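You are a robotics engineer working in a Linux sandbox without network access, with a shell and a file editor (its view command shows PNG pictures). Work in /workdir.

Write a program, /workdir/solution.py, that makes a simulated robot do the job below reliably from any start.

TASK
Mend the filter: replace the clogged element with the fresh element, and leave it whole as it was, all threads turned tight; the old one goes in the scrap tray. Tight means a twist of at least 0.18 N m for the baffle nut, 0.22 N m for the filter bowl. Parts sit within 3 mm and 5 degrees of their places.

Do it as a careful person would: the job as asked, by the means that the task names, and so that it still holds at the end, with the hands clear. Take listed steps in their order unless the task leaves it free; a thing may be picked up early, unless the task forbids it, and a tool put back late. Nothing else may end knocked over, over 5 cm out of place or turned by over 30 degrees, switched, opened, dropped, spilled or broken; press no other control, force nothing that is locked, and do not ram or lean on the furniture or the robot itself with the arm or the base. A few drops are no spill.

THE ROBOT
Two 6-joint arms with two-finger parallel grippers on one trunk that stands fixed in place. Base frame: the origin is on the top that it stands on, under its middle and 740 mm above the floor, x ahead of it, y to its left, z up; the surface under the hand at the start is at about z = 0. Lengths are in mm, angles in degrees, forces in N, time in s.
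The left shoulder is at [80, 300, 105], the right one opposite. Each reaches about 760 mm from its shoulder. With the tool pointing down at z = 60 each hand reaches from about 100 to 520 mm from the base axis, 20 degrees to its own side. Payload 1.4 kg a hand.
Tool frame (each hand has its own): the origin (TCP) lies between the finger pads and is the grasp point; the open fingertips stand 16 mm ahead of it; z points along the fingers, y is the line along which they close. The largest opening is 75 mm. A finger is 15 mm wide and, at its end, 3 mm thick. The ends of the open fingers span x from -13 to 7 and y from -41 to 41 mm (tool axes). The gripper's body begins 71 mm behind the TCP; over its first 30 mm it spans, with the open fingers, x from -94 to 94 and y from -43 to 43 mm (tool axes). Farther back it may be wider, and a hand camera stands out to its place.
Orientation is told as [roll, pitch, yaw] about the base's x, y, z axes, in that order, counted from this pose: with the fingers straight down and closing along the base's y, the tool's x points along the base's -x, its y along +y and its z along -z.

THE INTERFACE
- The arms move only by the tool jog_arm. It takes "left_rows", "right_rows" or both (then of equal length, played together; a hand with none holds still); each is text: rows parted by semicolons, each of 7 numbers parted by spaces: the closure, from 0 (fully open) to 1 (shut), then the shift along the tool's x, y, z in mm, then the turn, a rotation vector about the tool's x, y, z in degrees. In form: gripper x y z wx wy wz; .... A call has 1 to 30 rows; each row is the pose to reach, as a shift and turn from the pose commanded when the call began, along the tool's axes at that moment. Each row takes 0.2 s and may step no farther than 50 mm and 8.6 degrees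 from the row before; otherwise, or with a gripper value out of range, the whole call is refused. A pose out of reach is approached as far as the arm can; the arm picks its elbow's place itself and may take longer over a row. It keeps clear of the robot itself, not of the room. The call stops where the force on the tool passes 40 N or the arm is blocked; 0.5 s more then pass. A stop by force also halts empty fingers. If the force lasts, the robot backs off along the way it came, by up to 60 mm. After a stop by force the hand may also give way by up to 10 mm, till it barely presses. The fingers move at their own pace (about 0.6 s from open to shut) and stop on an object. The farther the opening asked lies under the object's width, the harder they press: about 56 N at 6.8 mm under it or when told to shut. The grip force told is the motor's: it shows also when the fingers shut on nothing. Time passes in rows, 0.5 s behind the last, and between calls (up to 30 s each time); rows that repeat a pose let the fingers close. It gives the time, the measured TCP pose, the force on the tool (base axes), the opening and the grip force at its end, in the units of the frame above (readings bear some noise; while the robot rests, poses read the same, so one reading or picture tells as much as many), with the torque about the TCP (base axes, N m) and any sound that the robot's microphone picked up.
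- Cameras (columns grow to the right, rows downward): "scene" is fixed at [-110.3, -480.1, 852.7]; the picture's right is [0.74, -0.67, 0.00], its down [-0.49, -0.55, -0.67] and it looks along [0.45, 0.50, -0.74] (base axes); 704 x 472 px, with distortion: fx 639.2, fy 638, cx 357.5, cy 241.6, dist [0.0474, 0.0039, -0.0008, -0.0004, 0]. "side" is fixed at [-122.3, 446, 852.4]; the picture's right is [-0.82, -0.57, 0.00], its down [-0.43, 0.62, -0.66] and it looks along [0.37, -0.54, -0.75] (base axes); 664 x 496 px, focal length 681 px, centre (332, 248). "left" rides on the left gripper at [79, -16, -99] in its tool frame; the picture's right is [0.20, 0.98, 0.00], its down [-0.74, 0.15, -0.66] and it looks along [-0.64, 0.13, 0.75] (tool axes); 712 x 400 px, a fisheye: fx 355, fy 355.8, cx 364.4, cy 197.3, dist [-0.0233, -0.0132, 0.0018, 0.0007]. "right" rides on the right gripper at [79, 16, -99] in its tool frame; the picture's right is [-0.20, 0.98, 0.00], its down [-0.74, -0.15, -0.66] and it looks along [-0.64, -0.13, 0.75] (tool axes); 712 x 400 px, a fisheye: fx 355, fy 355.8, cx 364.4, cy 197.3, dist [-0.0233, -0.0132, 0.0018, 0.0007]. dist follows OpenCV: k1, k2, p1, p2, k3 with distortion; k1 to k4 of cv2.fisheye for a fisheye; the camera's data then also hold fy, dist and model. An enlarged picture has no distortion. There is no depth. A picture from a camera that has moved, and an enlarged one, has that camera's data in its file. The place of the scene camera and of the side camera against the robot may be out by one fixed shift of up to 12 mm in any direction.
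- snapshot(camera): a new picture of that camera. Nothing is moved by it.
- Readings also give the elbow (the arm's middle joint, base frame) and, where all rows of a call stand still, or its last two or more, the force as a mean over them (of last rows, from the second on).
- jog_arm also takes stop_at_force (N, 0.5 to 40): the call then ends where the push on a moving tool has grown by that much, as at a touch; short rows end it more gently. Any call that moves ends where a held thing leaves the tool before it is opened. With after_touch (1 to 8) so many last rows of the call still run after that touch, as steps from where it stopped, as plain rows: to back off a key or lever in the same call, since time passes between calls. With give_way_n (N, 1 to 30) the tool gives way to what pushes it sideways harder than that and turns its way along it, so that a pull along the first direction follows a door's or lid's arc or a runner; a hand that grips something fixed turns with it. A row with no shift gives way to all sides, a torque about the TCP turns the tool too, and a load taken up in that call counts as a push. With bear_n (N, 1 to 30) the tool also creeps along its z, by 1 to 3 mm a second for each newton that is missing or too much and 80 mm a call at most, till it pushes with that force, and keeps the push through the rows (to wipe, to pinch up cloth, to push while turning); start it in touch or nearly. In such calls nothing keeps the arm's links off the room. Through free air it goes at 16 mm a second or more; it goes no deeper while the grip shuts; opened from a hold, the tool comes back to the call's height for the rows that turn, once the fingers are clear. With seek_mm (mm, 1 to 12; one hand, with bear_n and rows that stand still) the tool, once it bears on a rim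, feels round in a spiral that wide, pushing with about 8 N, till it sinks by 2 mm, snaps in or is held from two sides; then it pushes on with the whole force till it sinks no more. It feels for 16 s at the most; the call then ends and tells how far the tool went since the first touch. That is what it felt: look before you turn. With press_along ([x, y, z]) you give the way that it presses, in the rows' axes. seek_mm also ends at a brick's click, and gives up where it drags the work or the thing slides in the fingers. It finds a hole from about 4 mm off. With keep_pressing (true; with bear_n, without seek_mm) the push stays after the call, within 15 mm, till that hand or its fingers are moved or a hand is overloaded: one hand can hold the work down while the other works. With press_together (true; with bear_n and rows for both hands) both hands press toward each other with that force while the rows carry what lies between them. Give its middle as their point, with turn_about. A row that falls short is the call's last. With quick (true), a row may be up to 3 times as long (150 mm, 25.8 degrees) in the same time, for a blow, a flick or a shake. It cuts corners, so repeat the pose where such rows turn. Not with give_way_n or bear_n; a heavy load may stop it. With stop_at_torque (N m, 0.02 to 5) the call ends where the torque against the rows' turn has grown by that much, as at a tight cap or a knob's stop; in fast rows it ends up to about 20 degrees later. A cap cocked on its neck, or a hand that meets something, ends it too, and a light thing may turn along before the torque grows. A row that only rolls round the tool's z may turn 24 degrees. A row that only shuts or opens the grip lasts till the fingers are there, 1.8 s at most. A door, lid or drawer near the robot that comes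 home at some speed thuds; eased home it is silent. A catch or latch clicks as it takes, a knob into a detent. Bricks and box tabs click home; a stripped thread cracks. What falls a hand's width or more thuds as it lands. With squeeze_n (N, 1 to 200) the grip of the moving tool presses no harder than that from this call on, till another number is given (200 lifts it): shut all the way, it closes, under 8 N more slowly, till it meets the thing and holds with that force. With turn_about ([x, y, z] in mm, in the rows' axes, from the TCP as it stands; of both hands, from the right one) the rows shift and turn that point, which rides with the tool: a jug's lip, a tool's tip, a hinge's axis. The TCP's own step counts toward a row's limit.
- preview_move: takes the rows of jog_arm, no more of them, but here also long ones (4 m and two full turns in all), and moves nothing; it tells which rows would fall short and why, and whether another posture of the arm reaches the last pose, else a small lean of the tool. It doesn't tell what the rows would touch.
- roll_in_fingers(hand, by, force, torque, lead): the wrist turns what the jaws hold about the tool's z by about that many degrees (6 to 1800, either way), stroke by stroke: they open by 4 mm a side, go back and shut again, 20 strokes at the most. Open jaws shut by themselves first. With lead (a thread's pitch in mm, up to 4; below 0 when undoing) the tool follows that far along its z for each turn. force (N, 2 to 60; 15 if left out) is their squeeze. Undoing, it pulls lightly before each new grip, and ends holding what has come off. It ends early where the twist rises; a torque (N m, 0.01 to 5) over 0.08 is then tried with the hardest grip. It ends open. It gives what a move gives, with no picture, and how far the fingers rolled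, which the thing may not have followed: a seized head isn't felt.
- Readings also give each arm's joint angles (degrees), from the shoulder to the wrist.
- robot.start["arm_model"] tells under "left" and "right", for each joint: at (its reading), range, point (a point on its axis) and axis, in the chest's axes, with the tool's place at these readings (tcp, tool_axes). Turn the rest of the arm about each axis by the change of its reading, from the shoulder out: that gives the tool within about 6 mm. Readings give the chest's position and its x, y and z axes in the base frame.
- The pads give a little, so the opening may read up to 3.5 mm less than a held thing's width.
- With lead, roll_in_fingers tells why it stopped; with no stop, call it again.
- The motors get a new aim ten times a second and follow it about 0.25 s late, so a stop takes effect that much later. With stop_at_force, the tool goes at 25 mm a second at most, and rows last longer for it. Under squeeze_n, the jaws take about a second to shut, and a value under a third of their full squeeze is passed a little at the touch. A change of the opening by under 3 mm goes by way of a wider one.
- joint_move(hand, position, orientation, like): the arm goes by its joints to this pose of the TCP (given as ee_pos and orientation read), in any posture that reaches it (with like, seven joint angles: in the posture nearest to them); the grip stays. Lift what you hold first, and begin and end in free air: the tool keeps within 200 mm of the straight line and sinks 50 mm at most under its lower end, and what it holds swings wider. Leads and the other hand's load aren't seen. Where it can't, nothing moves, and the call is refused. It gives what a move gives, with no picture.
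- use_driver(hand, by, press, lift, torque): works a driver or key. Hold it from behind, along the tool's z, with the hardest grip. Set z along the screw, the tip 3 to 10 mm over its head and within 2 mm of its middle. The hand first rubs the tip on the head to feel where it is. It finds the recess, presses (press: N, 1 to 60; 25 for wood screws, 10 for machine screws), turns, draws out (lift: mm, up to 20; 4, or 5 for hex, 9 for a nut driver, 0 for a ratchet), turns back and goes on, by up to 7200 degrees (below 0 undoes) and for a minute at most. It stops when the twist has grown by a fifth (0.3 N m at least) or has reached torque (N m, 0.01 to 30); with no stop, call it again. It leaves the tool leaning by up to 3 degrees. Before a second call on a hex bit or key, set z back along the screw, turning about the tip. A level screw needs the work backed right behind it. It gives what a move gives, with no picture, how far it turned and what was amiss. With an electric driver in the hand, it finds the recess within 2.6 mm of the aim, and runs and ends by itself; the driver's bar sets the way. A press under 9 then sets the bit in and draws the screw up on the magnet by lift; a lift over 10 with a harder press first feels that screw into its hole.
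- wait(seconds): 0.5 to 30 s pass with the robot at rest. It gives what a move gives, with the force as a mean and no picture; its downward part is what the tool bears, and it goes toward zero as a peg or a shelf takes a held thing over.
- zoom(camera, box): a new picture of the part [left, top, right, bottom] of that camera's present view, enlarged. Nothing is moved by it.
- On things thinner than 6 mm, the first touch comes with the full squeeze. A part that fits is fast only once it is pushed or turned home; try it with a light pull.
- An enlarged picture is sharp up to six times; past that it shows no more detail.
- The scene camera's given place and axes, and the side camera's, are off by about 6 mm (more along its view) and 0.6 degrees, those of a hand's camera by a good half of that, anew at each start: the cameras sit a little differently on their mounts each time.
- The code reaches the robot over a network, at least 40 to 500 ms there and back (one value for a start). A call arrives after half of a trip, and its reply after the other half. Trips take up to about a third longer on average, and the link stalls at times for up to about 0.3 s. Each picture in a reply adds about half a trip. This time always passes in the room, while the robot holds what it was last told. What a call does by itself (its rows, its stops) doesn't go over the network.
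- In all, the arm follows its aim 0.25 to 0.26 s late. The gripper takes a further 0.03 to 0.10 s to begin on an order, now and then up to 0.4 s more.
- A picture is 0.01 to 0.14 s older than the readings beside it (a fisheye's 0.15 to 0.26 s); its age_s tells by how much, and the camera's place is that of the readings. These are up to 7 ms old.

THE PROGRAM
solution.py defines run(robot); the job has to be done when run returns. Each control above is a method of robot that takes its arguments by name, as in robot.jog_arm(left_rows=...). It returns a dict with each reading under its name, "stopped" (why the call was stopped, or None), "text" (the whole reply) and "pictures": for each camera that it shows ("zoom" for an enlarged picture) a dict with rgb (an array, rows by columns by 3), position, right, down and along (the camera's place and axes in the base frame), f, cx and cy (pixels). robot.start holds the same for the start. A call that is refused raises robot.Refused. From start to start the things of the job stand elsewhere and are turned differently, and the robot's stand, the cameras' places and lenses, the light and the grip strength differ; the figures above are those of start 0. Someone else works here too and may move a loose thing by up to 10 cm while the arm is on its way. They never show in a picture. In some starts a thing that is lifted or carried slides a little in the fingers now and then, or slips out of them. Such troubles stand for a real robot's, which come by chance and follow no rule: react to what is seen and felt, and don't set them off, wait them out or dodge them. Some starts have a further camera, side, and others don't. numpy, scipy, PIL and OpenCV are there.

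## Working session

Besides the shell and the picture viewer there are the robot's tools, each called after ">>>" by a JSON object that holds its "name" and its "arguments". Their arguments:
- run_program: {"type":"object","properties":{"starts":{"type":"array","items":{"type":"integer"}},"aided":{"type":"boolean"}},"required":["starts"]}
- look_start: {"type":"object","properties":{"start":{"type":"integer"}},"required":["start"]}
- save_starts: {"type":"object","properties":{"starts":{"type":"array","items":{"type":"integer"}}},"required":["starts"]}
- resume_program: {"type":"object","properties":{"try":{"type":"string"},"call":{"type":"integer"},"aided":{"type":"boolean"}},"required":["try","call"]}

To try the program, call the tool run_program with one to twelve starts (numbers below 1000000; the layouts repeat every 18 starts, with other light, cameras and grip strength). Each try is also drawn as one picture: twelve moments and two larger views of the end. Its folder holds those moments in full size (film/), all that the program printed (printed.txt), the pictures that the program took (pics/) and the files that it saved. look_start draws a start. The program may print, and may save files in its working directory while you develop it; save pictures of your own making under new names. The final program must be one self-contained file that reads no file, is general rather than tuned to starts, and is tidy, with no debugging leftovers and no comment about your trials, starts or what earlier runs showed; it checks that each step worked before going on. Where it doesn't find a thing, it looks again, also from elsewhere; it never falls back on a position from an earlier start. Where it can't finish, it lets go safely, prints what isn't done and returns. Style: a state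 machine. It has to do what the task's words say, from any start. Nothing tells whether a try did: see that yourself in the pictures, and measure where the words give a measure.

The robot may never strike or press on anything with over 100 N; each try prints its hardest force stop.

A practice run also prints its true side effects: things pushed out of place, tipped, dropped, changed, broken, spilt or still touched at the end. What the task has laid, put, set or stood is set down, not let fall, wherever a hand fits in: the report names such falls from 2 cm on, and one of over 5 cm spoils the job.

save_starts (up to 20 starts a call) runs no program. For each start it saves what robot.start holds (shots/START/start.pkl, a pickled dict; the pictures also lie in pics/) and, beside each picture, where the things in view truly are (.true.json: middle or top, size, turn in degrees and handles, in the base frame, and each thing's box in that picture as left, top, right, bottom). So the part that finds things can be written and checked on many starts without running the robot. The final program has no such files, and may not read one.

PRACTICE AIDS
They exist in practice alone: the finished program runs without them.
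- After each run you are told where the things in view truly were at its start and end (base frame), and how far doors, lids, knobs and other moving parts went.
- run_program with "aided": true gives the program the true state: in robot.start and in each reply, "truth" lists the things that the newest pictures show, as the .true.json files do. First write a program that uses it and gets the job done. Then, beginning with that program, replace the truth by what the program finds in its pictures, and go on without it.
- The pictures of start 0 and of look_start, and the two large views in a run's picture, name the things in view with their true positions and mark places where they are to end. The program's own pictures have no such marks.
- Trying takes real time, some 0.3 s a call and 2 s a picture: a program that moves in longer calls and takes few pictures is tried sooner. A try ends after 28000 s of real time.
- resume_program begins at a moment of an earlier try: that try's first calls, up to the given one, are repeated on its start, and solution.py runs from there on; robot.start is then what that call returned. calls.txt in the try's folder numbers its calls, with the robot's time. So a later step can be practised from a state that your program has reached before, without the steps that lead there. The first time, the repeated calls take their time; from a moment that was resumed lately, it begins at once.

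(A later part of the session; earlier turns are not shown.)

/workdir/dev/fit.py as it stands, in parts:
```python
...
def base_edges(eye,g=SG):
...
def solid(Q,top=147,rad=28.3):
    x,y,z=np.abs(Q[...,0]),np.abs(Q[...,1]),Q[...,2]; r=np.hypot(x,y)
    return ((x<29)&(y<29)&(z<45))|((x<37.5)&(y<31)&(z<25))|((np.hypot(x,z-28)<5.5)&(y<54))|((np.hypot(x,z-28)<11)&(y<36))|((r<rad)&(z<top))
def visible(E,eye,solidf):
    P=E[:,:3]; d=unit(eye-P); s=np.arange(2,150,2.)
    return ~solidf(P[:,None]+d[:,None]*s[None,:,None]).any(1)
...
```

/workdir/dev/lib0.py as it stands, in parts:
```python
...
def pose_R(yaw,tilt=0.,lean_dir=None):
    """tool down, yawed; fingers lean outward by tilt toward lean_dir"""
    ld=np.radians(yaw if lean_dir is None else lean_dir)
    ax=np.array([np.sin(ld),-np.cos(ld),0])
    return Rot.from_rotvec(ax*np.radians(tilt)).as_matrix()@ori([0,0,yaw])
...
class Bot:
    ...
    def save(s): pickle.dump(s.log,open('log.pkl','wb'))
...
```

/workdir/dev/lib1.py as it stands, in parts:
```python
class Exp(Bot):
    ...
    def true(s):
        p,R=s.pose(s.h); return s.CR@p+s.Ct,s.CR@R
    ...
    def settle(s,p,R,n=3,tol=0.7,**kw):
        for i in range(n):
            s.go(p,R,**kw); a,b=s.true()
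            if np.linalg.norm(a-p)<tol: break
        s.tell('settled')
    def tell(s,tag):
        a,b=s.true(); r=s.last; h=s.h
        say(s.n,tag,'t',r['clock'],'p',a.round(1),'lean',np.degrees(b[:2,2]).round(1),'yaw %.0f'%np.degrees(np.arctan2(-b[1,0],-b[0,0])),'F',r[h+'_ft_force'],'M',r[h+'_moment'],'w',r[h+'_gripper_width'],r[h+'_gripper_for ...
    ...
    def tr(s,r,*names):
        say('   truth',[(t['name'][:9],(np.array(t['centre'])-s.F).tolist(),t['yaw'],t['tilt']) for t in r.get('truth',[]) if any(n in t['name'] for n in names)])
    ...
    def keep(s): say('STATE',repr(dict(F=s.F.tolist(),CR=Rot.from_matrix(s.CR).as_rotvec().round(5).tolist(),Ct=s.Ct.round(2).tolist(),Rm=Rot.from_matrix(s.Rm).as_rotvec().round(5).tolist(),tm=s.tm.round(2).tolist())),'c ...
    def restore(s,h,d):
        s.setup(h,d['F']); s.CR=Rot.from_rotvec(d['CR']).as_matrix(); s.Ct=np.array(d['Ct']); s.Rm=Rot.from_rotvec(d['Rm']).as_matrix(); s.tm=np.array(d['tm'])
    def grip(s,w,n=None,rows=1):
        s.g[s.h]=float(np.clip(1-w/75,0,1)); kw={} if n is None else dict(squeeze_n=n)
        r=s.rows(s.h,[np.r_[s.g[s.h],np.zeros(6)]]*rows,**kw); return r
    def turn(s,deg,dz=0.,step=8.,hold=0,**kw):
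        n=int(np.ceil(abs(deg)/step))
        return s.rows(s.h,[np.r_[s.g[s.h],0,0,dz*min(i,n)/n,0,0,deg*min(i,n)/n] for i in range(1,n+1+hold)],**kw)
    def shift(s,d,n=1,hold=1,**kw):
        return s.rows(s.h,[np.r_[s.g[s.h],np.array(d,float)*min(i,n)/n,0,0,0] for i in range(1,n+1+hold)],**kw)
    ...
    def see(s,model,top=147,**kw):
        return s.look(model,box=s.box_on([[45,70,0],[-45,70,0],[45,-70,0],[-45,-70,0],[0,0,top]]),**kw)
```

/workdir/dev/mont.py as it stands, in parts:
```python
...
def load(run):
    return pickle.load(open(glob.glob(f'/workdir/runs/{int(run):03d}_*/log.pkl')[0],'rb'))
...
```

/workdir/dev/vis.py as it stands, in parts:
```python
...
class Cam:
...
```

```bash
cd /workdir/dev; cat kin.py vis.py lib0.py lib1.py mk.sh lg.sh
```

```text
import numpy as np, pickle
from scipy.spatial.transform import Rotation as Rot
from scipy.optimize import least_squares
R0=np.diag([-1.,1,-1])
def ori(rpy): return Rot.from_euler('xyz',rpy,degrees=True).as_matrix()@R0
class Kin:
    def __init__(s,m,chest):
        s.at=np.array(m['at']); s.p=np.array(m['point'])+chest; s.a=np.array(m['axis']); s.rng=np.array(m['range'])
        s.tcp=np.array(m['tcp'])+chest; s.R=np.array(m['tool_axes']).T
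        s.idx=[0,1,3,4,5,6]
    def fk(s,q,pts=False):
        R=np.eye(3); t=np.zeros(3); P=[]
        for i in s.idx:
            P.append(R@s.p[i]+t)
            a=s.a[i]/np.linalg.norm(s.a[i])
            Ri=Rot.from_rotvec(a*np.radians(q[i]-s.at[i])).as_matrix()
            t=t+R@(s.p[i]-Ri@s.p[i]); R=R@Ri
        if pts: return R@s.tcp+t,R@s.R,P
        return R@s.tcp+t,R@s.R
    def ik(s,p,R,q0=None):
        q0=s.at.copy() if q0 is None else q0.copy()
        def f(x):
            q=q0.copy(); q[s.idx]=x
            pp,RR=s.fk(q)
            return np.r_[pp-p,100*Rot.from_matrix(RR@R.T).as_rotvec()]
        r=least_squares(f,q0[s.idx])
        q=q0.copy(); q[s.idx]=r.x
        return q,np.linalg.norm(r.fun)
import numpy as np, cv2, pickle, json, glob
from scipy.spatial.transform import Rotation as Rot
from scipy.optimize import least_squares
from scipy.ndimage import map_coordinates
class Cam:
    def __init__(s,p):
        s.rgb=np.ascontiguousarray(p['rgb']); s.h,s.w=s.rgb.shape[:2]
        U,_,V=np.linalg.svd(np.array([p['right'],p['down'],p['along']],float).T); s.R=U@V
        s.t=np.array(p['position'],float); s.f=np.array([p['f'],p.get('fy',p['f'])]); s.c=np.array([p['cx'],p['cy']])
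        s.model=p.get('model'); s.k=np.array(p['dist'],float) if 'dist' in p else None
    def pix(s,Q):
        if s.model=='fisheye':
            r=np.maximum(np.hypot(Q[...,0],Q[...,1]),1e-9); th=np.arctan2(r,Q[...,2]); t2=th*th; k=s.k
            xy=Q[...,:2]*(th*(1+t2*(k[0]+t2*(k[1]+t2*(k[2]+t2*k[3]))))/r)[...,None]
        else:
            xy=Q[...,:2]/np.maximum(Q[...,2:],1e-3)
            if s.k is not None:
                x,y=xy[...,0],xy[...,1]; r2=x*x+y*y; k=s.k; g=1+r2*(k[0]+r2*(k[1]+r2*k[4]))
                xy=np.stack([x*g+2*k[2]*x*y+k[3]*(r2+2*x*x),y*g+k[2]*(r2+2*y*y)+2*k[3]*x*y],-1)
        return xy*s.f+s.c
    def project(s,P,R=None,t=None):
        return s.pix((np.asarray(P,float)-(s.t if t is None else t))@(s.R if R is None else R))
    def ray(s,uv):
        uv=np.asarray(uv,float).reshape(-1,1,2); K=np.array([[s.f[0],0,s.c[0]],[0,s.f[1],s.c[1]],[0,0,1]])
        if s.model=='fisheye': xy=cv2.fisheye.undistortPoints(uv,K,s.k)
        else: xy=cv2.undistortPoints(uv,K,s.k)
        d=np.c_[xy[:,0],np.ones(len(xy))]; d/=np.linalg.norm(d,axis=1)[:,None]
        return d@s.R.T
    def on_z(s,uv,z):
        d=s.ray(uv); return s.t+d*((z-s.t[2])/d[:,2])[:,None]
import numpy as np, pickle, time, cv2
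from PIL import Image
from scipy.spatial.transform import Rotation as Rot
R0=np.diag([-1.,1,-1])
def ori(rpy): return Rot.from_euler('xyz',rpy,degrees=True).as_matrix()@R0
def pose_R(yaw,tilt=0.,lean_dir=None):
    """tool down, yawed; fingers lean outward by tilt toward lean_dir"""
    ld=np.radians(yaw if lean_dir is None else lean_dir)
    ax=np.array([np.sin(ld),-np.cos(ld),0])
    return Rot.from_rotvec(ax*np.radians(tilt)).as_matrix()@ori([0,0,yaw])
np.set_printoptions(suppress=True)
def say(*a):
    with open('log.txt','a') as f: print(*a,file=f)
class Bot:
    def __init__(s,robot):
        s.r=robot; s.last=robot.start; s.g={'left':0.,'right':0.}; s.log=[]; s.n=0
    def call(s,name,**kw):
        t=time.time()
        r=getattr(s.r,name)(**kw); s.n+=1
        if 'right_ee_pos' in r: s.last=r
        return r
    def pose(s,h): return np.array(s.last[h+'_ee_pos'],float),ori(s.last[h+'_orientation'])
    def show(s,h,tag=''):
        r=s.last
        say(s.n,tag,'t',r['clock'],r[h+'_ee_pos'],r[h+'_orientation'],'F',r[h+'_ft_force'],'M',r[h+'_moment'],'w',r[h+'_gripper_width'],r[h+'_gripper_force'],'q',r[h+'_joint angles'],r['stopped'] or '')
    def move(s,h,p,R,g=None,step=30,hold=1,**kw):
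        if g is not None: s.g[h]=g
        p0,Rc=s.pose(h)
        d=Rc.T@(np.array(p,float)-p0); w=np.degrees(Rot.from_matrix(Rc.T@R).as_rotvec())
        n=int(max(1,np.ceil(np.linalg.norm(d)/step),np.ceil(np.linalg.norm(w)/7)))
        rows=[np.r_[s.g[h],d*min(i,n)/n,w*min(i,n)/n] for i in range(1,n+1+hold)]
        return s.rows(h,rows,**kw)
    def rows(s,h,rows,**kw):
        return s.call('jog_arm',**{h+'_rows':'; '.join(' '.join('%.3f'%v for v in r) for r in rows)},**kw)
    def snap(s,cam,tag):
        r=s.call('snapshot',camera=cam); p=r['pictures'][cam]
        s.log.append(dict(tag=tag,cam=cam,pic=p,read={k:v for k,v in s.last.items() if k!='pictures'},truth=r.get('truth')))
        return p
    def zoom(s,cam,box,tag):
        r=s.call('zoom',camera=cam,box=[int(b) for b in box]); p=r['pictures']['zoom']
        s.log.append(dict(tag=tag,cam=cam,box=box,pic=p,read={k:v for k,v in s.last.items() if k!='pictures'},truth=r.get('truth')))
        return p
    def zoom_at(s,cam,P,half,tag):
        p=s.r.start['pictures'][cam] if not hasattr(s,'cams') else s.cams[cam]
        d=np.array(P,float)-p['position']; z=d@p['along']
        u=p['cx']+p['f']*d@p['right']/z; v=p['cy']+p['f']*d@p['down']/z; k=half*p['f']/z
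        return s.zoom(cam,[u-k,v-k,u+k,v+k],tag)
    def save(s): pickle.dump(s.log,open('log.pkl','wb'))
def truth(r,name): return [x for x in r['truth'] if x['name']==name][0]
class Exp(Bot):
    def setup(s,h,F):
        s.h=h; s.F=np.array([F[0],F[1],0.]); s.CR=np.eye(3); s.Ct=-s.F
        s.az=np.degrees(np.arctan2(F[1]+(300 if h=='right' else -300),F[0]-60)); s.u=np.array([np.cos(np.radians(s.az)),np.sin(np.radians(s.az)),0])
    def calib(s):
        p=s.zoom(s.h,[200,90,560,290],'fingers')
        s.Rm,s.tm,info=fit_f(Cam(p),s.h,s.last[s.h+'_gripper_width'],G0); say('mount',(s.tm-mount(s.h)[1]).round(2),info['good'])
    def true(s):
        p,R=s.pose(s.h); return s.CR@p+s.Ct,s.CR@R
    def go(s,p,R,**kw):
        return s.move(s.h,s.CR.T@(np.array(p,float)-s.Ct),s.CR.T@R,**kw)
    def settle(s,p,R,n=3,tol=0.7,**kw):
        for i in range(n):
            s.go(p,R,**kw); a,b=s.true()
            if np.linalg.norm(a-p)<tol: break
        s.tell('settled')
    def tell(s,tag):
        a,b=s.true(); r=s.last; h=s.h
        say(s.n,tag,'t',r['clock'],'p',a.round(1),'lean',np.degrees(b[:2,2]).round(1),'yaw %.0f'%np.degrees(np.arctan2(-b[1,0],-b[0,0])),'F',r[h+'_ft_force'],'M',r[h+'_moment'],'w',r[h+'_gripper_width'],r[h+'_gripper_force'],'q4 %.0f q6 %.0f'%(r[h+'_joint angles'][4],r[h+'_joint angles'][6]),r['stopped'] or '')
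    def extra(s,r):
        say('   >>',[l for l in r['text'].split('\n') if not l.startswith(('left_','right_','chest','clock','right joints','left joints'))])
    def tr(s,r,*names):
        say('   truth',[(t['name'][:9],(np.array(t['centre'])-s.F).tolist(),t['yaw'],t['tilt']) for t in r.get('truth',[]) if any(n in t['name'] for n in names)])
    def look(s,model,tag='look',span=40,box=[170,0,560,220],update=True):
        c=Cam(s.zoom(s.h,box,tag)); k=c.f[0]/355
        a,b=s.true(); R,t,info=fit_cam(c,model,b@s.Rm,a+b@s.tm,span=int(span*k),Ls=(14,9,6,4,3,3))
        Rt=R@s.Rm.T; pt=t-Rt@s.tm
        say('   look',info['n'],'%.2f %.2f'%(info['good'],info['rms']),'shift',(pt-a).round(1),np.degrees(Rot.from_matrix(Rt@b.T).as_rotvec()).round(1))
        s.log[-1].update(R=R,t=t,Rm=s.Rm,tm=s.tm,pre=(b@s.Rm,a+b@s.tm))
        if update and info['good']>0.55:
            p,Rr=s.pose(s.h); s.CR=Rt@Rr.T; s.Ct=pt-s.CR@p
    def roll(s,**kw):
        r=s.call('roll_in_fingers',hand=s.h,**kw); say('roll',kw); s.tell('rolled'); s.extra(r); s.g[s.h]=1-r[s.h+'_gripper_width']/75; return r
    def keep(s): say('STATE',repr(dict(F=s.F.tolist(),CR=Rot.from_matrix(s.CR).as_rotvec().round(5).tolist(),Ct=s.Ct.round(2).tolist(),Rm=Rot.from_matrix(s.Rm).as_rotvec().round(5).tolist(),tm=s.tm.round(2).tolist())),'calls',s.n)
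    def restore(s,h,d):
        s.setup(h,d['F']); s.CR=Rot.from_rotvec(d['CR']).as_matrix(); s.Ct=np.array(d['Ct']); s.Rm=Rot.from_rotvec(d['Rm']).as_matrix(); s.tm=np.array(d['tm'])
    def grip(s,w,n=None,rows=1):
        s.g[s.h]=float(np.clip(1-w/75,0,1)); kw={} if n is None else dict(squeeze_n=n)
        r=s.rows(s.h,[np.r_[s.g[s.h],np.zeros(6)]]*rows,**kw); return r
    def turn(s,deg,dz=0.,step=8.,hold=0,**kw):
        n=int(np.ceil(abs(deg)/step))
        return s.rows(s.h,[np.r_[s.g[s.h],0,0,dz*min(i,n)/n,0,0,deg*min(i,n)/n] for i in range(1,n+1+hold)],**kw)
    def shift(s,d,n=1,hold=1,**kw):
        return s.rows(s.h,[np.r_[s.g[s.h],np.array(d,float)*min(i,n)/n,0,0,0] for i in range(1,n+1+hold)],**kw)
    def box_on(s,P,m=10):
        c=Cam(s.r.start['pictures'][s.h]); a,b=s.true(); uv=c.project(np.array(P,float),b@s.Rm,a+b@s.tm)
        lo=np.maximum(uv.min(0)-m,0); hi=np.minimum(uv.max(0)+m,[c.w,c.h]); return [lo[0],lo[1],hi[0],hi[1]]
    def see(s,model,top=147,**kw):
        return s.look(model,box=s.box_on([[45,70,0],[-45,70,0],[45,-70,0],[-45,-70,0],[0,0,top]]),**kw)
#!/bin/bash
cd /workdir/dev
(cat lib0.py; cat vis.py; sed '1d' fit.py; sed -n '4,/^if __name__/p' fing.py | sed '$d'; cat lib1.py; cat $1) > ../solution.py; python3 -c "import ast;ast.parse(open('/workdir/solution.py').read())"
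#!/bin/bash
cat /workdir/runs/$(printf %03d $1)_start${2:-*}/log.txt | sed 's/filter bo/B/g; s/baffle nu/N/g; s/fresh ele/F/g; s/clogged e/C/g; s/   truth/@/' | tr -d "[]()'," | sed 's/\.0 / /g; s/  */ /g' | awk '/^@/{printf " |%s", substr($0,2); next} {printf "\n%s", $0}'; echo
```

```bash
cd /workdir/dev; cat fit.py fing.py e9.py mont.py ov.py t11.py; cat ../shots/1/*scene*.true.json 2>/dev/null | head -c 3000; ls ../shots/1 ../shots/1/pics
```

```text
from vis import *
Z=np.array([0,0,1.])
DARK,BRIGHT,BLUE,BRASS=0,1,2,3
def unit(v): return v/np.maximum(np.linalg.norm(v,axis=-1,keepdims=True),1e-9)
def channels(rgb,s=0.7):
    f=cv2.GaussianBlur(rgb.astype(np.float32),(0,0),s)
    l=np.sqrt(f.mean(2)/255)
    blue=(f[...,2]-f[...,0])/(f.sum(2)/3+40)
    return np.stack([-l,l,0.6*np.clip(blue,0.05,0.6),np.clip(f[...,0]-f[...,2],10,60)/150])
def rowsof(P,T,N,ch):
    P=np.atleast_2d(P); n=len(P)
    return np.c_[P,np.broadcast_to(T,(n,3)),np.broadcast_to(N,(n,3)),np.full(n,ch)]
def seg(a,b,N,ch,step=3.):
    a=np.array(a,float); b=np.array(b,float); n=max(2,int(np.linalg.norm(b-a)/step))
    return rowsof(a+(b-a)*((np.arange(n)+.5)/n)[:,None],unit(b-a),N,ch)
def rim(r,z,ch,eye,side,c=(0,0),step=2.5,inward=False,n=None):
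    n=n or max(12,int(2*np.pi*r/step)); a=(np.arange(n)+.5)*2*np.pi/n; u=np.c_[np.cos(a),np.sin(a),np.zeros(n)]
    P=r*u+[c[0],c[1],z]; facing=((eye-P)*u).sum(1)>0
    E=rowsof(P,np.cross(Z,u),-u if inward else u,ch)
    return E if side=='all' else E[facing==(side=='near')]
def flanks(r,z0,z1,ch,eye,step=2.5):
    d=np.hypot(*eye[:2])
    if d<=r*1.05: return np.zeros((0,10))
    out=[]
    for s in (1,-1):
        a=np.arctan2(eye[1],eye[0])+s*np.arccos(r/d); u=np.array([np.cos(a),np.sin(a),0])
        out.append(seg(r*u+z0*Z,r*u+z1*Z,u,ch,step))
    return np.concatenate(out)
SG=dict(px=44.5,py=69.6,bx=33.05,by=58.,br=5.48,bz=14.5,ba=1.,pr=5.8,pz=28.3,pt=53.,rr=28.9,rz=50.3,rf=29.0,nr=3.,nt=147.)
def base_edges(eye,g=SG):
    E=[]; PL=(g['px'],g['py'])
    for ax in (0,1):
        for s in (1,-1):
            n=np.zeros(3); n[ax]=s; t=np.zeros(3); t[1-ax]=(42,67)[1-ax]
            v=unit(np.array([(eye@n)-PL[ax],eye[2]-5])); 
            if 0.03<v[0]<0.5: continue
            m=np.array([v[1],-v[0]])
            zc=1.5 if v[0]>0.03 else 8.5
            c=n*(PL[ax]-1.5+1.5*m[0])+Z*(zc+1.5*m[1])
            E.append(seg(c-t,c+t,n,DARK,3.9))
    for a in (1,-1):
        for b in (1,-1):
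            ang=np.radians(g['ba']+60*np.arange(7)); V=np.c_[np.cos(ang),np.sin(ang),np.zeros(7)]; c=np.array([g['bx']*a,g['by']*b,g['bz']])
            for i in range(6):
                p,q=c+g['br']*V[i],c+g['br']*V[i+1]
                E.append(rowsof(p+np.array([.3,.7])[:,None]*(q-p),unit(q-p),V[i]+V[i+1],BRIGHT))
    for s in (1,-1):
        c=np.array([0,0,g['pz']]); v=(eye-c)*[1,0,1]; d=np.linalg.norm(v)
        for k in (1,-1):
            a=np.arctan2(v[2],v[0])+k*np.arccos(g['pr']/d); u=np.array([np.cos(a),0,np.sin(a)])
            E.append(seg(c+u*g['pr']+[0,s*39,0],c+u*g['pr']+[0,s*51,0],u,BRASS,1.9))
    return np.concatenate(E)
def ring_edges(eye,g=SG):
    return np.concatenate([rim(g['rr'],g['rz'],BLUE,eye,'near',n=72),flanks(g['rf'],51,67,BLUE,eye)])
def solid(Q,top=147,rad=28.3):
    x,y,z=np.abs(Q[...,0]),np.abs(Q[...,1]),Q[...,2]; r=np.hypot(x,y)
    return ((x<29)&(y<29)&(z<45))|((x<37.5)&(y<31)&(z<25))|((np.hypot(x,z-28)<5.5)&(y<54))|((np.hypot(x,z-28)<11)&(y<36))|((r<rad)&(z<top))
def visible(E,eye,solidf):
    P=E[:,:3]; d=unit(eye-P); s=np.arange(2,150,2.)
    return ~solidf(P[:,None]+d[:,None]*s[None,:,None]).any(1)
def normals(cam,E,R,t):
    uv=cam.project(E[:,:3],R,t); tg=unit(cam.project(E[:,:3]+.2*E[:,3:6],R,t)-uv)
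    n=np.c_[tg[:,1],-tg[:,0]]; o=cam.project(E[:,:3]+.2*E[:,6:9],R,t)-uv
    return uv,n*np.sign((n*o).sum(1))[:,None]
def inview(cam,uv,m=3):
    ok=(uv[:,0]>m)&(uv[:,1]>m)&(uv[:,0]<cam.w-1-m)&(uv[:,1]<cam.h-1-m)
    if cam.model=='fisheye': ok&=np.linalg.norm(uv-cam.c,axis=1)<335
    return ok
def search(C,ch,uv,n,L):
    s=np.arange(-L-1,L+1.01,0.5); tg=np.c_[-n[:,1],n[:,0]]
    prof=0
    for k in (-1,0,1):
        q=uv[:,None]+n[:,None]*s[None,:,None]+k*tg[:,None]
        prof=prof+map_coordinates(C,[np.broadcast_to(ch[:,None],q.shape[:2]),q[...,1],q[...,0]],order=1,mode='nearest')/3
    g=prof[:,:-2]-prof[:,2:]; s=s[1:-1]
    k=np.clip((g*np.exp(-.5*(s/(1.2*L))**2)).argmax(1),1,len(s)-2); i=np.arange(len(g))
    a,b,c=g[i,k-1],g[i,k],g[i,k+1]
    off=s[k]+0.5*np.clip(0.5*(a-c)/np.minimum(a-2*b+c,-1e-6),-1,1)
    return off,b
def coarse(cam,E,R,t,span=50,step=2):
    C=channels(cam.rgb,2.0); gy,gx=np.gradient(C,axis=(1,2))
    uv,n=normals(cam,E,R,t); ch=E[:,9].astype(int)
    d=np.arange(-span,span+1,step); D=np.stack(np.meshgrid(d,d),-1).reshape(-1,2)
    q=np.round(uv[None]+D[:,None]).astype(int); ok=(q[...,0]>=0)&(q[...,1]>=0)&(q[...,0]<cam.w)&(q[...,1]<cam.h)
    x=np.clip(q[...,0],0,cam.w-1); y=np.clip(q[...,1],0,cam.h-1)
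    g=-(gx[ch,y,x]*n[:,0]+gy[ch,y,x]*n[:,1])
    sc=(np.clip(g,-.03,.03)*ok).sum(1); k=sc.argmax()
    return D[k],sc[k]
def fit_cam(cam,model,R,t,span=50,prior=(10,3.),Ls=(10,6,4,3,2,2)):
    """R,t camera pose in the filter frame"""
    if span:
        E=model(t); E=E[inview(cam,cam.project(E[:,:3],R,t),-span)]
        D,sc=coarse(cam,E,R,t,span); m=np.median(cam.project(E[:,:3],R,t),0)
        a,b=cam.ray([m,m+D])@cam.R@R.T
        R=Rot.from_rotvec(np.cross(b,a)).as_matrix()@R
    C=channels(cam.rgb); R1,t1=R,t
    x=np.zeros(6)
    def pose(x): return Rot.from_rotvec(np.radians(x[3:])).as_matrix()@R1,t1+x[:3]
    for L in Ls:
        R,t=pose(x); E=model(t); uv,n=normals(cam,E,R,t); ok=inview(cam,uv); E,uv,n=E[ok],uv[ok],n[ok]
        off,g=search(C,E[:,9].astype(int),uv,n,L); w=np.clip(g/0.03,0,1); tgt=uv+n*off[:,None]
        def res(x): return ((cam.project(E[:,:3],*pose(x))-tgt)*n).sum(1)
        for it in range(4):
            r=res(x); J=np.stack([(res(x+e*1e-3)-r)/1e-3 for e in np.eye(6)],1)
            W=w/(1+(r/max(0.5,L/4))**2)**2/max(1.,L/4)**2
            Pm=np.diag([prior[0]**-2]*3+[prior[1]**-2]*3)
            H=J.T@(J*W[:,None])+Pm; x=x-np.linalg.solve(H,J.T@(W*r)+Pm@x)
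    R,t=pose(x); r=res(x); good=(np.abs(r)<1)&(g>0.015)
    return R,t,dict(n=len(r),good=good.mean(),rms=np.sqrt((r[good]**2).mean()),H=H,uv=tgt,ok=good,E=E,r=r,n2=n)
def whole_raw(eye,g=SG): return np.concatenate([base_edges(eye,g),ring_edges(eye,g)])
def whole(eye,g=SG):
    E=whole_raw(eye,g)
    return E[visible(E,eye,solid)]
def show(cam,info,up=2,crop=None):
    im=cv2.resize(cam.rgb,None,fx=up,fy=up,interpolation=cv2.INTER_CUBIC); im=(255*(im/255.)**0.7).astype(np.uint8)
    for p,o,r,n in zip(info['uv'],info['ok'],info['r'],info['n2']):
        q=(p+r*n+.5)*up-.5
        cv2.circle(im,tuple(np.round(q*16).astype(int)),16,(0,255,0) if o else (255,0,0),-1,cv2.LINE_AA,4)
    if crop: im=im[crop[1]*up:crop[3]*up,crop[0]*up:crop[2]*up]
    return im
from fit import *
from kin import ori
from mont import mont
def mount(h):
    s=1 if h=='right' else -1
    U,_,V=np.linalg.svd(np.array([[-.2024*s,.9793,0],[-.7383,-.1526*s,-.6570],[-.6434,-.1330*s,.7539]]).T)
    return U@V,np.array([79,16*s,-99.5])
G0=np.array([-5.09,0.85,1.23,3.1,7.2,9.37,17.72,16.01,15.41])
def finger_edges(w,g):
    E=[]
    for s in (1,-1):
        y=lambda d: s*(w/2+d)
        E.append(seg([g[0]-3*g[1],y(g[2]*0.1),13],[g[0]-36*g[1],y(g[2]),-20],[-1,0,1],DARK,1.5))
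        E.append(seg([7,y(g[3]),13],[7,y(g[4]),-10],[0,s,0],DARK,1.))
        E.append(seg([7,y(g[5]),-16],[7,y(g[6]),-36],[0,s,0],DARK,1.5))
        E.append(seg([6.5,y(.5),g[7]],[6.5,y(1.7),g[7]],[0,0,1],DARK,.3))
        E.append(seg([5,y(0),g[8]],[-3,y(0),g[8]],[0,0,1],DARK,1.))
    return np.concatenate(E)
def fit_f(c,h,w,g,prior=(3,.35)):
    R,t=mount(h); E=finger_edges(w,g); k=c.f[0]/355
    D,sc=coarse(c,E,R,t,int(30*k),int(max(1,k))); t=t-R@np.r_[D/c.f*135,0]
    return fit_cam(c,lambda e:E,R,t,span=0,prior=prior,Ls=(6*k,4*k,3*k,2*k,3,2,2))
if __name__=='__main__':
    D=[]
    for s in range(18):
        d=pickle.load(open(f'/workdir/shots/{s}/start.pkl','rb'))
        for h in ('left','right'): D.append((Cam(d['pictures'][h]),h,75.))
    L=pickle.load(open('/workdir/runs/006_start3/log.pkl','rb'))
    D+=[(Cam(L[2]['pic']),'right',75.)]
    g=G0.copy()
    for it in range(7):
        Fs=[fit_f(c,h,w,g) for c,h,w in D]
        use=[i for i,f in enumerate(Fs) if f[2]['good']>0.35]
        # joint step over shape and poses
        Hs=np.diag(1/np.array([3,.1,1,1,1,1,1,.3,1])**2.); bs=Hs@(g-G0)
        for i in use:
            c,h,w=D[i]; R,t,info=Fs[i]; R0,t0=mount(h)
            E=finger_edges(w,G0); 
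            def pr(x,g):
                Eg=E[:,:3]+sum((g[j]-G0[j])*dE[j] for j in range(len(g)))
                return c.project(Eg,Rot.from_rotvec(np.radians(x[3:])).as_matrix()@R,t+x[:3])
            dE=[(finger_edges(w,G0+1e-4*e)[:,:3]-E[:,:3])/1e-4 for e in np.eye(len(g))]
            Ec=E.copy(); Ec[:,:3]+=sum((g[j]-G0[j])*dE[j] for j in range(len(g)))
            uv,n=normals(c,Ec,R,t); off,gg=search(channels(c.rgb),E[:,9].astype(int),uv,n,(8 if it<4 else 2.5)*c.f[0]/355)
            f=lambda v:((pr(v[:6],g+v[6:])-uv)*n).sum(1)-off
            r=f(np.zeros(6+len(g))); J=np.stack([(f(e*1e-3)-r)/1e-3 for e in np.eye(6+len(g))],1)
            W=np.clip(gg/.03,0,1)*inview(c,uv)/(1+(r/(4 if it<4 else 1))**2)
            H=J.T@(J*W[:,None]); b=J.T@(W*r)
            Pm=np.diag([3.**-2]*3+[.35**-2]*3); x0=np.r_[t-t0,np.degrees(Rot.from_matrix(R@R0.T).as_rotvec())]
            H[:6,:6]+=Pm; b[:6]+=Pm@x0
            K=H[6:,:6]@np.linalg.inv(H[:6,:6]); Hs+=H[6:,6:]-K@H[:6,6:]; bs+=b[6:]-K@b[:6]
        g=g-np.linalg.solve(Hs,bs)
        X=np.array([np.r_[Fs[i][1]-mount(D[i][1])[1],np.degrees(Rot.from_matrix(Fs[i][0]@mount(D[i][1])[0].T).as_rotvec())] for i in use])
        print(len(use),g.round(2),'mean',X.mean(0).round(2),'sd',X.std(0).round(2),np.mean([Fs[i][2]['good'] for i in use]))
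    print(np.round([f[2]['good'] for f in Fs],2)); print(X[-1].round(2),(Fs[7][1]-mount('right')[1]).round(2))
    mont([show(D[-1][0],Fs[-1][2],1,(0,200,712,600)),show(D[0][0],Fs[0][2],2,(190,120,546,320))],cols=2)
ST=dict(F=[280,-110,0],CR=[0.03882,-0.03871,0.0008],Ct=[-277.95,120.31,-5.85],Rm=[-0.51448,-0.63147,1.69337],tm=[81.36,18.44,-102.74])
def bare(eye):
    E=base_edges(eye); return E[visible(E,eye,lambda Q:solid(Q,60,27)|solid(Q,110,17.5))]
def run(robot):
    b=Exp(robot); b.restore('right',ST); b.g['right']=1; az=b.az; h='right'
    try:
        r=b.turn(80); b.tell('t'); b.tr(r,'bowl')
        p,R=b.true(); b.settle([0,0,p[2]],pose_R(az),n=1)
        for z in (125,145,170):
            r=b.go([0,0,z],pose_R(az,0 if z<160 else 1),step=8); b.tell('up'); b.tr(r,'bowl','nut')
            b.look(bare,box=[200,0,520,260],tag='lift',update=False,span=10)
        r=b.go([-40,-130,170],pose_R(10,2),step=15); b.tell('over'); b.tr(r,'bowl')
        r=b.go([-40,-130,65],pose_R(10),step=15); b.tell('low'); b.tr(r,'bowl')
        r=b.shift([0,0,25],n=12,stop_at_force=5); b.tell('down'); b.tr(r,'bowl')
        r=b.grip(75); b.tell('open'); b.tr(r,'bowl'); b.zoom(h,[200,0,520,300],'parked')
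        r=b.go([-40,-130,140],pose_R(10),step=15); b.zoom(h,[200,0,520,260],'parked')
        b.go(-30*b.u+[0,0,150],pose_R(az-30),hold=2); b.see(bare,110,span=15)
        b.settle([0,0,135],pose_R(az)); b.see(bare,110,span=10)
        b.settle([0,0,112],pose_R(az-80),g=0.4); b.see(bare,110,span=10); b.settle([0,0,112],pose_R(az-80)); b.keep()
        r=b.grip(0,25); b.tell('grip'); b.see(bare,110,span=0,update=False)
        for i in range(6):
            r=b.turn(-4,hold=2); b.tell('t'); b.tr(r,'nut')
        r=b.turn(-136,-0.5); b.tell('t'); b.tr(r,'nut')
        for i in range(30):
            z=b.true()[0][2]; r=b.shift([0,0,-8]); dz=b.true()[0][2]-z; say('pull %.1f'%dz); b.tr(r,'nut')
            if dz>2.5 or r['stopped']: break
            r=b.shift([0,0,8])
            b.grip(45); r=b.turn(160,0.); b.grip(0,25); r=b.turn(-160,-0.5); b.tr(r,'nut')
            if r['stopped']: break
        b.tell('end'); b.keep()
    finally: b.save()
import sys,pickle,glob
from PIL import Image, ImageDraw
def mont(ims,cols=3,out='/workdir/pics/a.png',scale=1.0,tags=None):
    ims=[Image.fromarray(i) if not isinstance(i,Image.Image) else i for i in ims]
    ims=[i.resize((int(i.width*scale),int(i.height*scale)),Image.LANCZOS) if scale!=1 else i for i in ims]
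    w=max(i.width for i in ims); rows=[ims[k:k+cols] for k in range(0,len(ims),cols)]
    hs=[max(i.height for i in r) for r in rows]
    W=Image.new('RGB',(w*min(cols,len(ims)),sum(hs))); y=0; k=0; D=ImageDraw.Draw(W)
    for r,h in zip(rows,hs):
        for j,i in enumerate(r):
            W.paste(i,(j*w,y))
            if tags: D.text((j*w+3,y+3),str(tags[k]),fill=(255,0,255))
            k+=1
        y+=h
    W.save(out)
def load(run):
    return pickle.load(open(glob.glob(f'/workdir/runs/{int(run):03d}_*/log.pkl')[0],'rb'))
if __name__=='__main__':
    L=load(sys.argv[1]); idx=eval(sys.argv[2]) if len(sys.argv)>2 else range(len(L))
    sc=float(sys.argv[3]) if len(sys.argv)>3 else 1
    cols=int(sys.argv[4]) if len(sys.argv)>4 else 3
    mont([L[i]['pic']['rgb'] for i in idx],cols=cols,scale=sc,tags=[f"{i} {L[i]['tag']}" for i in idx])
from vis import *
from mont import mont
def circ(r,z,c=(0,0),n=72):
    a=np.linspace(0,2*np.pi,n+1); return np.c_[c[0]+r*np.cos(a),c[1]+r*np.sin(a),np.full(n+1,z)]
def circy(r,y,z):
    c=circ(r,0); return np.c_[c[:,0],np.full(len(c),y),c[:,1]+z]
def rect(x0,x1,y0,y1,z):
    c=np.array([[x0,y0,z],[x1,y0,z],[x1,y1,z],[x0,y1,z],[x0,y0,z]],float)
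    return np.concatenate([np.linspace(c[i],c[i+1],12) for i in range(4)])
def draw(c,curves,up=2,crop=None):
    im=cv2.resize(c.rgb,None,fx=up,fy=up,interpolation=cv2.INTER_CUBIC)
    im=(255*(im/255.)**0.7).astype(np.uint8)
    for P in curves:
        uv=(c.project(P)+0.5)*up-0.5
        cv2.polylines(im,[np.round(uv*16).astype(np.int32)],False,(255,0,255),1,cv2.LINE_AA,4)
    if crop: im=im[crop[1]*up:crop[3]*up,crop[0]*up:crop[2]*up]
    return im
if __name__=='__main__':
    V=pickle.load(open('geo_views.pkl','rb'))
    C=[rect(-45,45,-70,70,10),rect(-45,45,-70,70,0),rect(-28,28,-28,28,44),rect(28,36,-30,30,24),rect(-36,-28,-30,30,24),circ(29.5,50),circ(29.5,66),circ(28,46),circ(27,112),
       circy(6,53,28),circy(6,-53,28),circ(17,90),circ(14,108),circ(2.5,147)]+[circ(5,14,(a*33,b*58)) for a in(1,-1) for b in (1,-1)]
    mont([draw(V[0],C,crop=(110,0,580,474)),draw(V[1],C,crop=(120,30,560,496))],cols=2)
from fing import *
from kin import Kin
for s in (1,10):
    L=pickle.load(open(f'/workdir/runs/009_start{s}/log.pkl','rb'))
    d=pickle.load(open(f'/workdir/shots/{s}/start.pkl','rb')); k=Kin(d['arm_model']['right'],np.array([0,0,105.]))
    F=np.array({1:[280,-110,0],10:[230,-10,0]}[s]); data=[]
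    for l in L[1:]:
        c=Cam(l['pic']); R,t,info=fit_cam(c,whole,l['R'],l['t'],span=0,Ls=(4,3,3),prior=(30,10)); data.append((l['read'],R,t+F,info['H'],l['tag']))
    Rm,tm=L[1]['Rm'],L[1]['tm']
    for mode in ('joint','joint+mount'):
        def res(x,raw=False):
            r=[];raws=[]
            for read,R,t,H,tag in data:
                q=np.array(read['right_joint angles']); p0,R0=k.fk(q); q[k.idx]+=x[:6]; p,Rt=k.fk(q)
                Rc=Rt@Rot.from_rotvec(np.radians(x[12:15])).as_matrix()@Rm; tc=p+Rt@(tm+x[9:12])+x[6:9]
                e=np.r_[tc-t,np.degrees(Rot.from_matrix(Rc@R.T).as_rotvec())]
                C=np.linalg.inv(H)*2+np.diag([.3]*3+[.1]*3)**2
                r+=list(np.linalg.solve(np.linalg.cholesky(C),e))
                P=np.array([F[0],F[1],100]); raws.append(np.r_[tc+Rc@R.T@(P-t)-P,e[3:]])
            if raw: return np.array(raws)
            return np.r_[r,x[:6]/2,x[6:9]/5,x[9:12]/(3 if 'mount' in mode else .01),x[12:]/.4]
        r=least_squares(res,np.zeros(15)); print(s,mode,'cost %.0f'%r.cost,'dq',r.x[:6].round(2),'base',r.x[6:9].round(1),'mount corr',r.x[9:12].round(2),r.x[12:].round(2))
        print(' resid sd',res(r.x,True).std(0).round(2))
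    if s==1:
        for e,dd in zip(res(r.x,True).round(1),data): print(dd[4].ljust(14),e)
../shots/1:
pics
start.pkl

../shots/1/pics:
000_left.json
000_left.png
000_left.true.json
000_right.json
000_right.png
000_right.true.json
000_scene.json
000_scene.png
000_scene.true.json
000_side.json
000_side.png
000_side.true.json
```

View /workdir/start0/pics/000_scene.png

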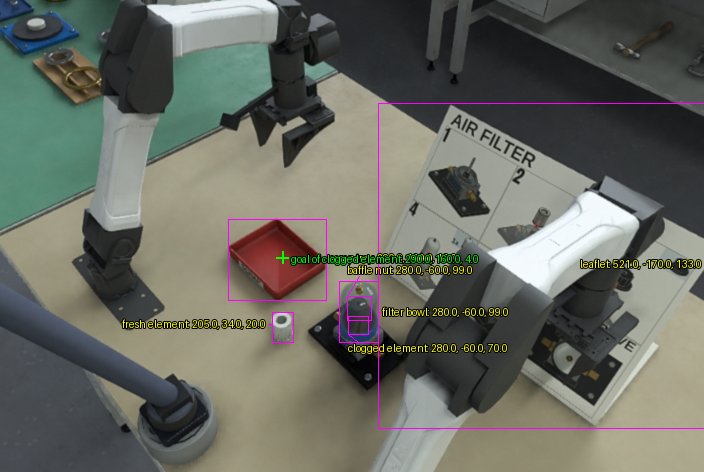

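```bash
cd /workdir/dev; ./lg.sh 13; python3 -c "
from mont import *
L=load(13); print([(i,l['tag']) for i,l in enumerate(L)])"; python3 mont.py 13 "range(5)" 0.55 3; cat ../shots/1/pics/000_scene.true.json | head -c 2500
```

```text
1 t t 122.1 p -0. 2.1 112.9 lean 0. 0.3 yaw 41 F -0.2 -0.2 -0.5 M 0.03 0.06 0.04 w 55.2 22.8 q4 77 q6 -1  | B -1 5 111 -139 1
2 settled t 123.1 p 0.3 0.5 112.9 lean -0.1 0.1 yaw 41 F 1.6 1.9 0.9 M 0 0.02 0.03 w 55.2 22.9 q4 77 q6 -1 
3 up t 124.3 p -1.4 -0.6 123.5 lean -0.4 -0.1 yaw 41 F -0.6 -0.5 -2 M 0 0.02 0.01 w 55.2 23.2 q4 80 q6 -1  | N 0 0 99 -90 0 B -1 3 121 -140 0
 look 125 0.66 0.33 shift -1.1 1.8 -2.8 1.1 -0.2 0.1
5 up t 126.2 p 1.7 0.6 144. lean 0.2 -0. yaw 41 F -3.8 -2.4 -3.2 M 0.05 -0.04 0.02 w 55.2 23.5 q4 85 q6 -1  | N 0 0 99 -90 0 B 3 5 119 -140 1
 look 125 0.74 0.35 shift -0.1 2.2 -3.5 1.2 0.2 -0. 
7 up t 128 p 1.4 -1. 158.3 lean 0.5 0.5 yaw 41 F 3.1 3.6 3 M -0.03 -0.01 -0.05 w 55.2 23.2 q4 87 q6 -1  | N 0 0 99 -90 0 B 2 5 133 -140 1
 look 127 0.75 0.35 shift -0.1 2.9 -2.8 0.9 0.2 0.2
9 over t 131.2 p -36.7 -123.1 169. lean 2.8 0.5 yaw 12 F 0.4 0 0.4 M 0.08 0 0.01 w 55.2 22.8 q4 87 q6 7  | B -28 -120 152 -168 14
10 low t 133.4 p -42.5 -130.8 70.1 lean 0.1 -0.2 yaw 10 F 1.2 0.9 5.2 M 0.02 -0.01 -0.02 w 55.2 22.6 q4 67 q6 6  | B -39 -133 53 -170 11
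11 down t 134.8 p -44.4 -132. 71. lean -0.4 -0.3 yaw 10 F -2.9 1.1 -1.6 M -0.02 -0.01 -0.05 w 55.2 22.7 q4 67 q6 6 stopped in row 4 right hand: the force on the tool changed by as much as was asked; the commanded pose now lies on the rows line as far along as the tool got | B -40 -134 54 -170 11
12 open t 135.8 p -44.4 -132.6 70. lean -0.7 -0.3 yaw 10 F -0.8 -0.4 -0.2 M -0.03 0.03 0 w 75.2 0 q4 67 q6 6  | B -30 -132 49 -170 0
[(0, 'lift'), (1, 'lift'), (2, 'lift'), (3, 'parked'), (4, 'parked')]
{"time_s": 0.0, "things": [{"name": "fresh element", "centre": [399.0, -196.0, 20.0], "size": [30.0, 30.0, 40.0], "yaw": -103.0, "tilt": 0, "foot_top_z": [0.0, 40.0], "box": [320, 213, 337, 240]}, {"name": "baffle nut", "centre": [280.0, -110.0, 99.0], "size": [34.0, 34.0, 18.0], "yaw": -90.0, "tilt": 0, "foot_top_z": [90.0, 108.0], "box": [342, 239, 364, 260]}, {"name": "filter bowl", "centre": [280.0, -110.0, 99.0], "size": [59.0, 59.0, 97.0], "yaw": -90.0, "tilt": 0, "foot_top_z": [50.0, 147.0], "box": [335, 224, 371, 283]}, {"name": "clogged element", "centre": [280.0, -110.0, 70.0], "size": [30.0, 30.0, 40.0], "yaw": -90.0, "tilt": 0, "foot_top_z": [50.0, 90.0], "box": [344, 256, 362, 274]}, {"name": "scrap tray", "top": [290.0, 110.0, 4.0], "size": [126.0, 96.0], "yaw": -90.0}, {"name": "scrap tray", "centre": [290.0, 110.0, 13.0], "size": [140.0, 110.0, 25.0], "yaw": -90.0, "tilt": 0, "foot_top_z": [0.0, 25.0], "box": [218, 322, 316, 431]}, {"name": "leaflet", "centre": [621.0, -136.0, 133.0], "size": [420.0, 193.0, 265.0], "yaw": -86.0, "tilt": 0, "foot_top_z": [0.0, 265.0], "box": [61, 22, 322, 284]}]}
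```

View /workdir/pics/a.png

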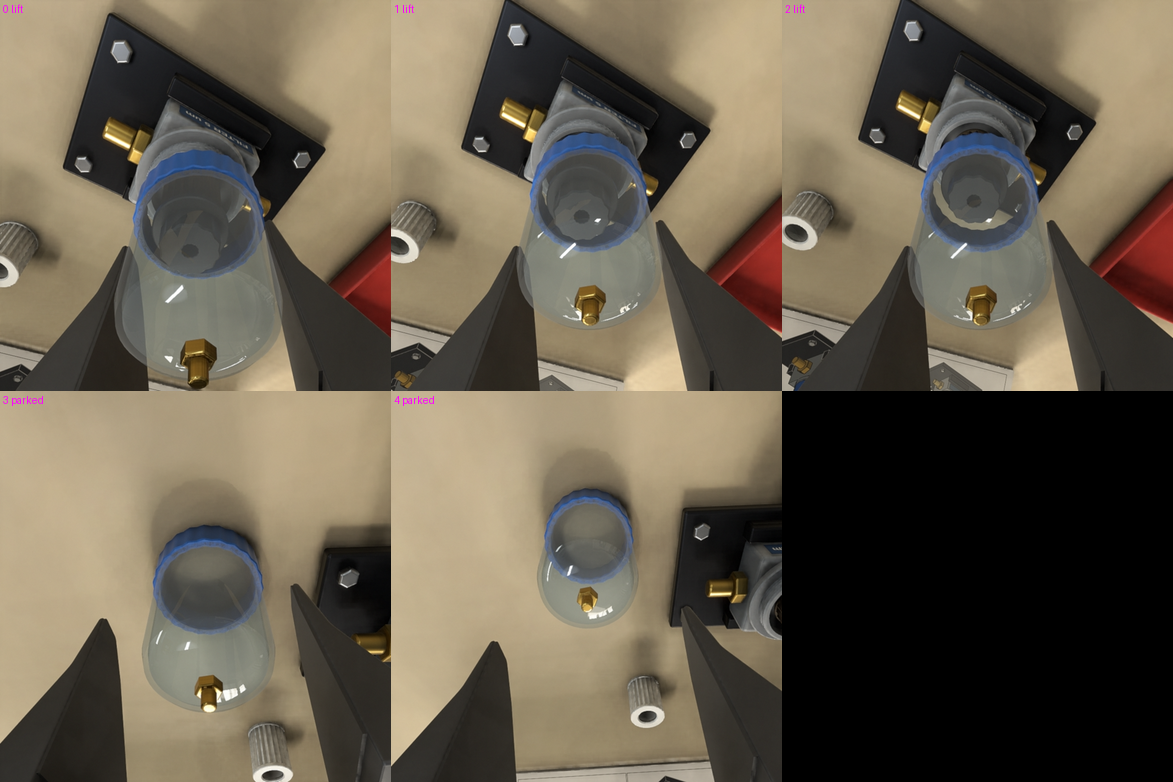

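```bash
cd /workdir/dev; tail -8 ../runs/013_start1/calls.txt | cut -c1-150; python3 - <<'E'
import pickle
d=pickle.load(open('/workdir/shots/1/start.pkl','rb'))
print({k:(v if k!='rgb' else v.shape) for k,v in d['pictures']['right'].items()})
print(d['arm_model']['right']); print([k for k in d])
E
```

```text
74 131.2 s jog_arm
75 133.4 s jog_arm
76 134.8 s jog_arm
77 135.8 s jog_arm
78 135.8 s zoom
79 137.7 s jog_arm
80 137.7 s zoom
81 139.6 s jog_arm
{'position': array([ 319.8, -281.9,  227. ]), 'right': array([ 0.2036,  0.979 , -0.0025]), 'down': array([ 0.7626, -0.157 ,  0.6276]), 'along': array([ 0.614 , -0.1296, -0.7785]), 'f': 355.0, 'cx': 364.4, 'cy': 197.3, 'fy': 355.8, 'dist': array([-0.0233, -0.0132,  0.0018,  0.0007]), 'model': 'fisheye', 'age_s': 0.179, 'rgb': (400, 712, 3)}
{'at': [0.37, 26.41, 0.0, 72.49, 83.27, 89.69, 0.42], 'range': [[-148.0, 173.0], [-88.0, 118.0], [0.0, 0.0], [2.0, 175.0], [-88.0, 88.0], [2.0, 178.0], [-118.0, 118.0]], 'point': [[60.0, -300.0, -40.9], [80.0, -299.8, 0.0], [80.0, -299.8, 0.0], [197.4, -299.1, 236.5], [448.7, -297.5, 257.9], [485.4, -297.2, 182.4], [444.6, -297.3, 148.7]], 'axis': [[0.0, 0.0, 1.0], [-0.0065, 1.0, 0.0], [0.0, 0.0, 0.0], [-0.0065, 1.0, 0.0], [-0.0065, 1.0, 0.0], [-0.9993, -0.0065, 0.0377], [-0.0378, 0.0051, -0.9993]], 'slides': [False, False, False, False, False, False, False], 'tcp': [395.7, -296.6, 19.4], 'tool_axes': [[-0.9993, 0.0008, 0.0378], [0.001, 1.0, 0.0051], [-0.0378, 0.0051, -0.9993]]}
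['stopped', 'text', 'clock', 'left_ee_pos', 'left_orientation', 'left_ft_force', 'left_moment', 'left_gripper_width', 'left_gripper_force', 'left_joint angles', 'left_elbow', 'right_ee_pos', 'right_orientation', 'right_ft_force', 'right_moment', 'right_gripper_width', 'right_gripper_force', 'right_joint angles', 'right_elbow', 'chest position', 'chest axes', 'pictures', 'arm_model']
```

```bash
cd /workdir/dev; python3 - <<'E'
s=open('lib1.py').read()
s=s.replace("c=Cam(s.r.start['pictures'][s.h]);","c=Cam(HC);")
s="HC=dict(position=[0,0,0],right=[1,0,0],down=[0,1,0],along=[0,0,1],f=355.,fy=355.8,cx=364.4,cy=197.3,dist=[-0.0233,-0.0132,0.0018,0.0007],model='fisheye',rgb=np.zeros((400,712,3),np.uint8))\n"+s
open('lib1.py','w').write(s)
E
cat > e10.py <<'E'
ST=dict(F=[280,-110,0],CR=[0.03882,-0.03871,0.0008],Ct=[-277.95,120.31,-5.85],Rm=[-0.51448,-0.63147,1.69337],tm=[81.36,18.44,-102.74])
def bare(eye):
    E=base_edges(eye); return E[visible(E,eye,lambda Q:solid(Q,60,27)|solid(Q,110,17.5))]
def run(robot):
    b=Exp(robot); b.restore('right',ST); b.g['right']=0; az=b.az; h='right'
    try:
        b.see(bare,110,span=15)
        b.settle([0,0,135],pose_R(az)); b.see(bare,110,span=10)
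        b.settle([0,0,111],pose_R(az-80),g=0.4); b.see(bare,110,span=10); b.settle([0,0,111],pose_R(az-80)); b.keep()
        r=b.grip(0,25); b.tell('grip'); b.see(bare,110,span=0,update=False)
        for i in range(6):
            r=b.turn(-4,hold=2); b.tell('t'); b.tr(r,'nut')
        r=b.turn(-136,-0.5); b.tell('t'); b.tr(r,'nut')
        for i in range(20):
            z=b.true()[0][2]; r=b.shift([0,0,-8]); dz=b.true()[0][2]-z; b.tell('pull %.1f'%dz); b.tr(r,'nut')
            if dz>2.5 or r['stopped']: break
            r=b.shift([0,0,8])
            b.grip(45); r=b.turn(160,0.); b.grip(0,25); r=b.turn(-160,-0.5); b.tr(r,'nut')
            if r['stopped']: break
        b.tell('end'); b.keep(); b.see(bare,110,span=0,update=False)
    finally: b.save()
E
./mk.sh e10.py
```

```text
(no output)
```

>>> {"name": "resume_program", "arguments": {"try": "013_start1", "call": 81, "aided": true}}

```text
start 1: the program ran to its end; ended at 343 s after 99 calls; force stops 0; side effects: filter nut is still touched; picture: runs/014_start1/film.png
truly, at the start (base frame, mm): fresh element middle [399.0, -196.0, 20.0], turned -103.0 degrees; baffle nut middle [280.0, -110.0, 99.0], turned -90.0 degrees; filter bowl middle [280.0, -110.0, 99.0], turned -90.0 degrees; clogged element middle [280.0, -110.0, 70.0], turned -90.0 degrees; scrap tray top [290.0, 110.0, 4.0], turned -90.0 degrees; scrap tray middle [290.0, 110.0, 13.0], turned -90.0 degrees; leaflet middle [621.0, -136.0, 133.0], turned -86.0 degrees
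truly, at the end (base frame, mm): fresh element middle [399.0, -196.0, 20.0], turned -103.0 degrees; baffle nut middle [281.0, -109.0, 111.0], turned -37.0 degrees; filter bowl middle [250.0, -243.0, 49.0], turned -169.0 degrees; clogged element middle [280.0, -110.0, 70.0], turned -90.0 degrees; scrap tray top [290.0, 110.0, 4.0], turned -90.0 degrees; scrap tray middle [290.0, 110.0, 13.0], turned -90.0 degrees; leaflet middle [621.0, -136.0, 133.0], turned -86.0 degrees
```

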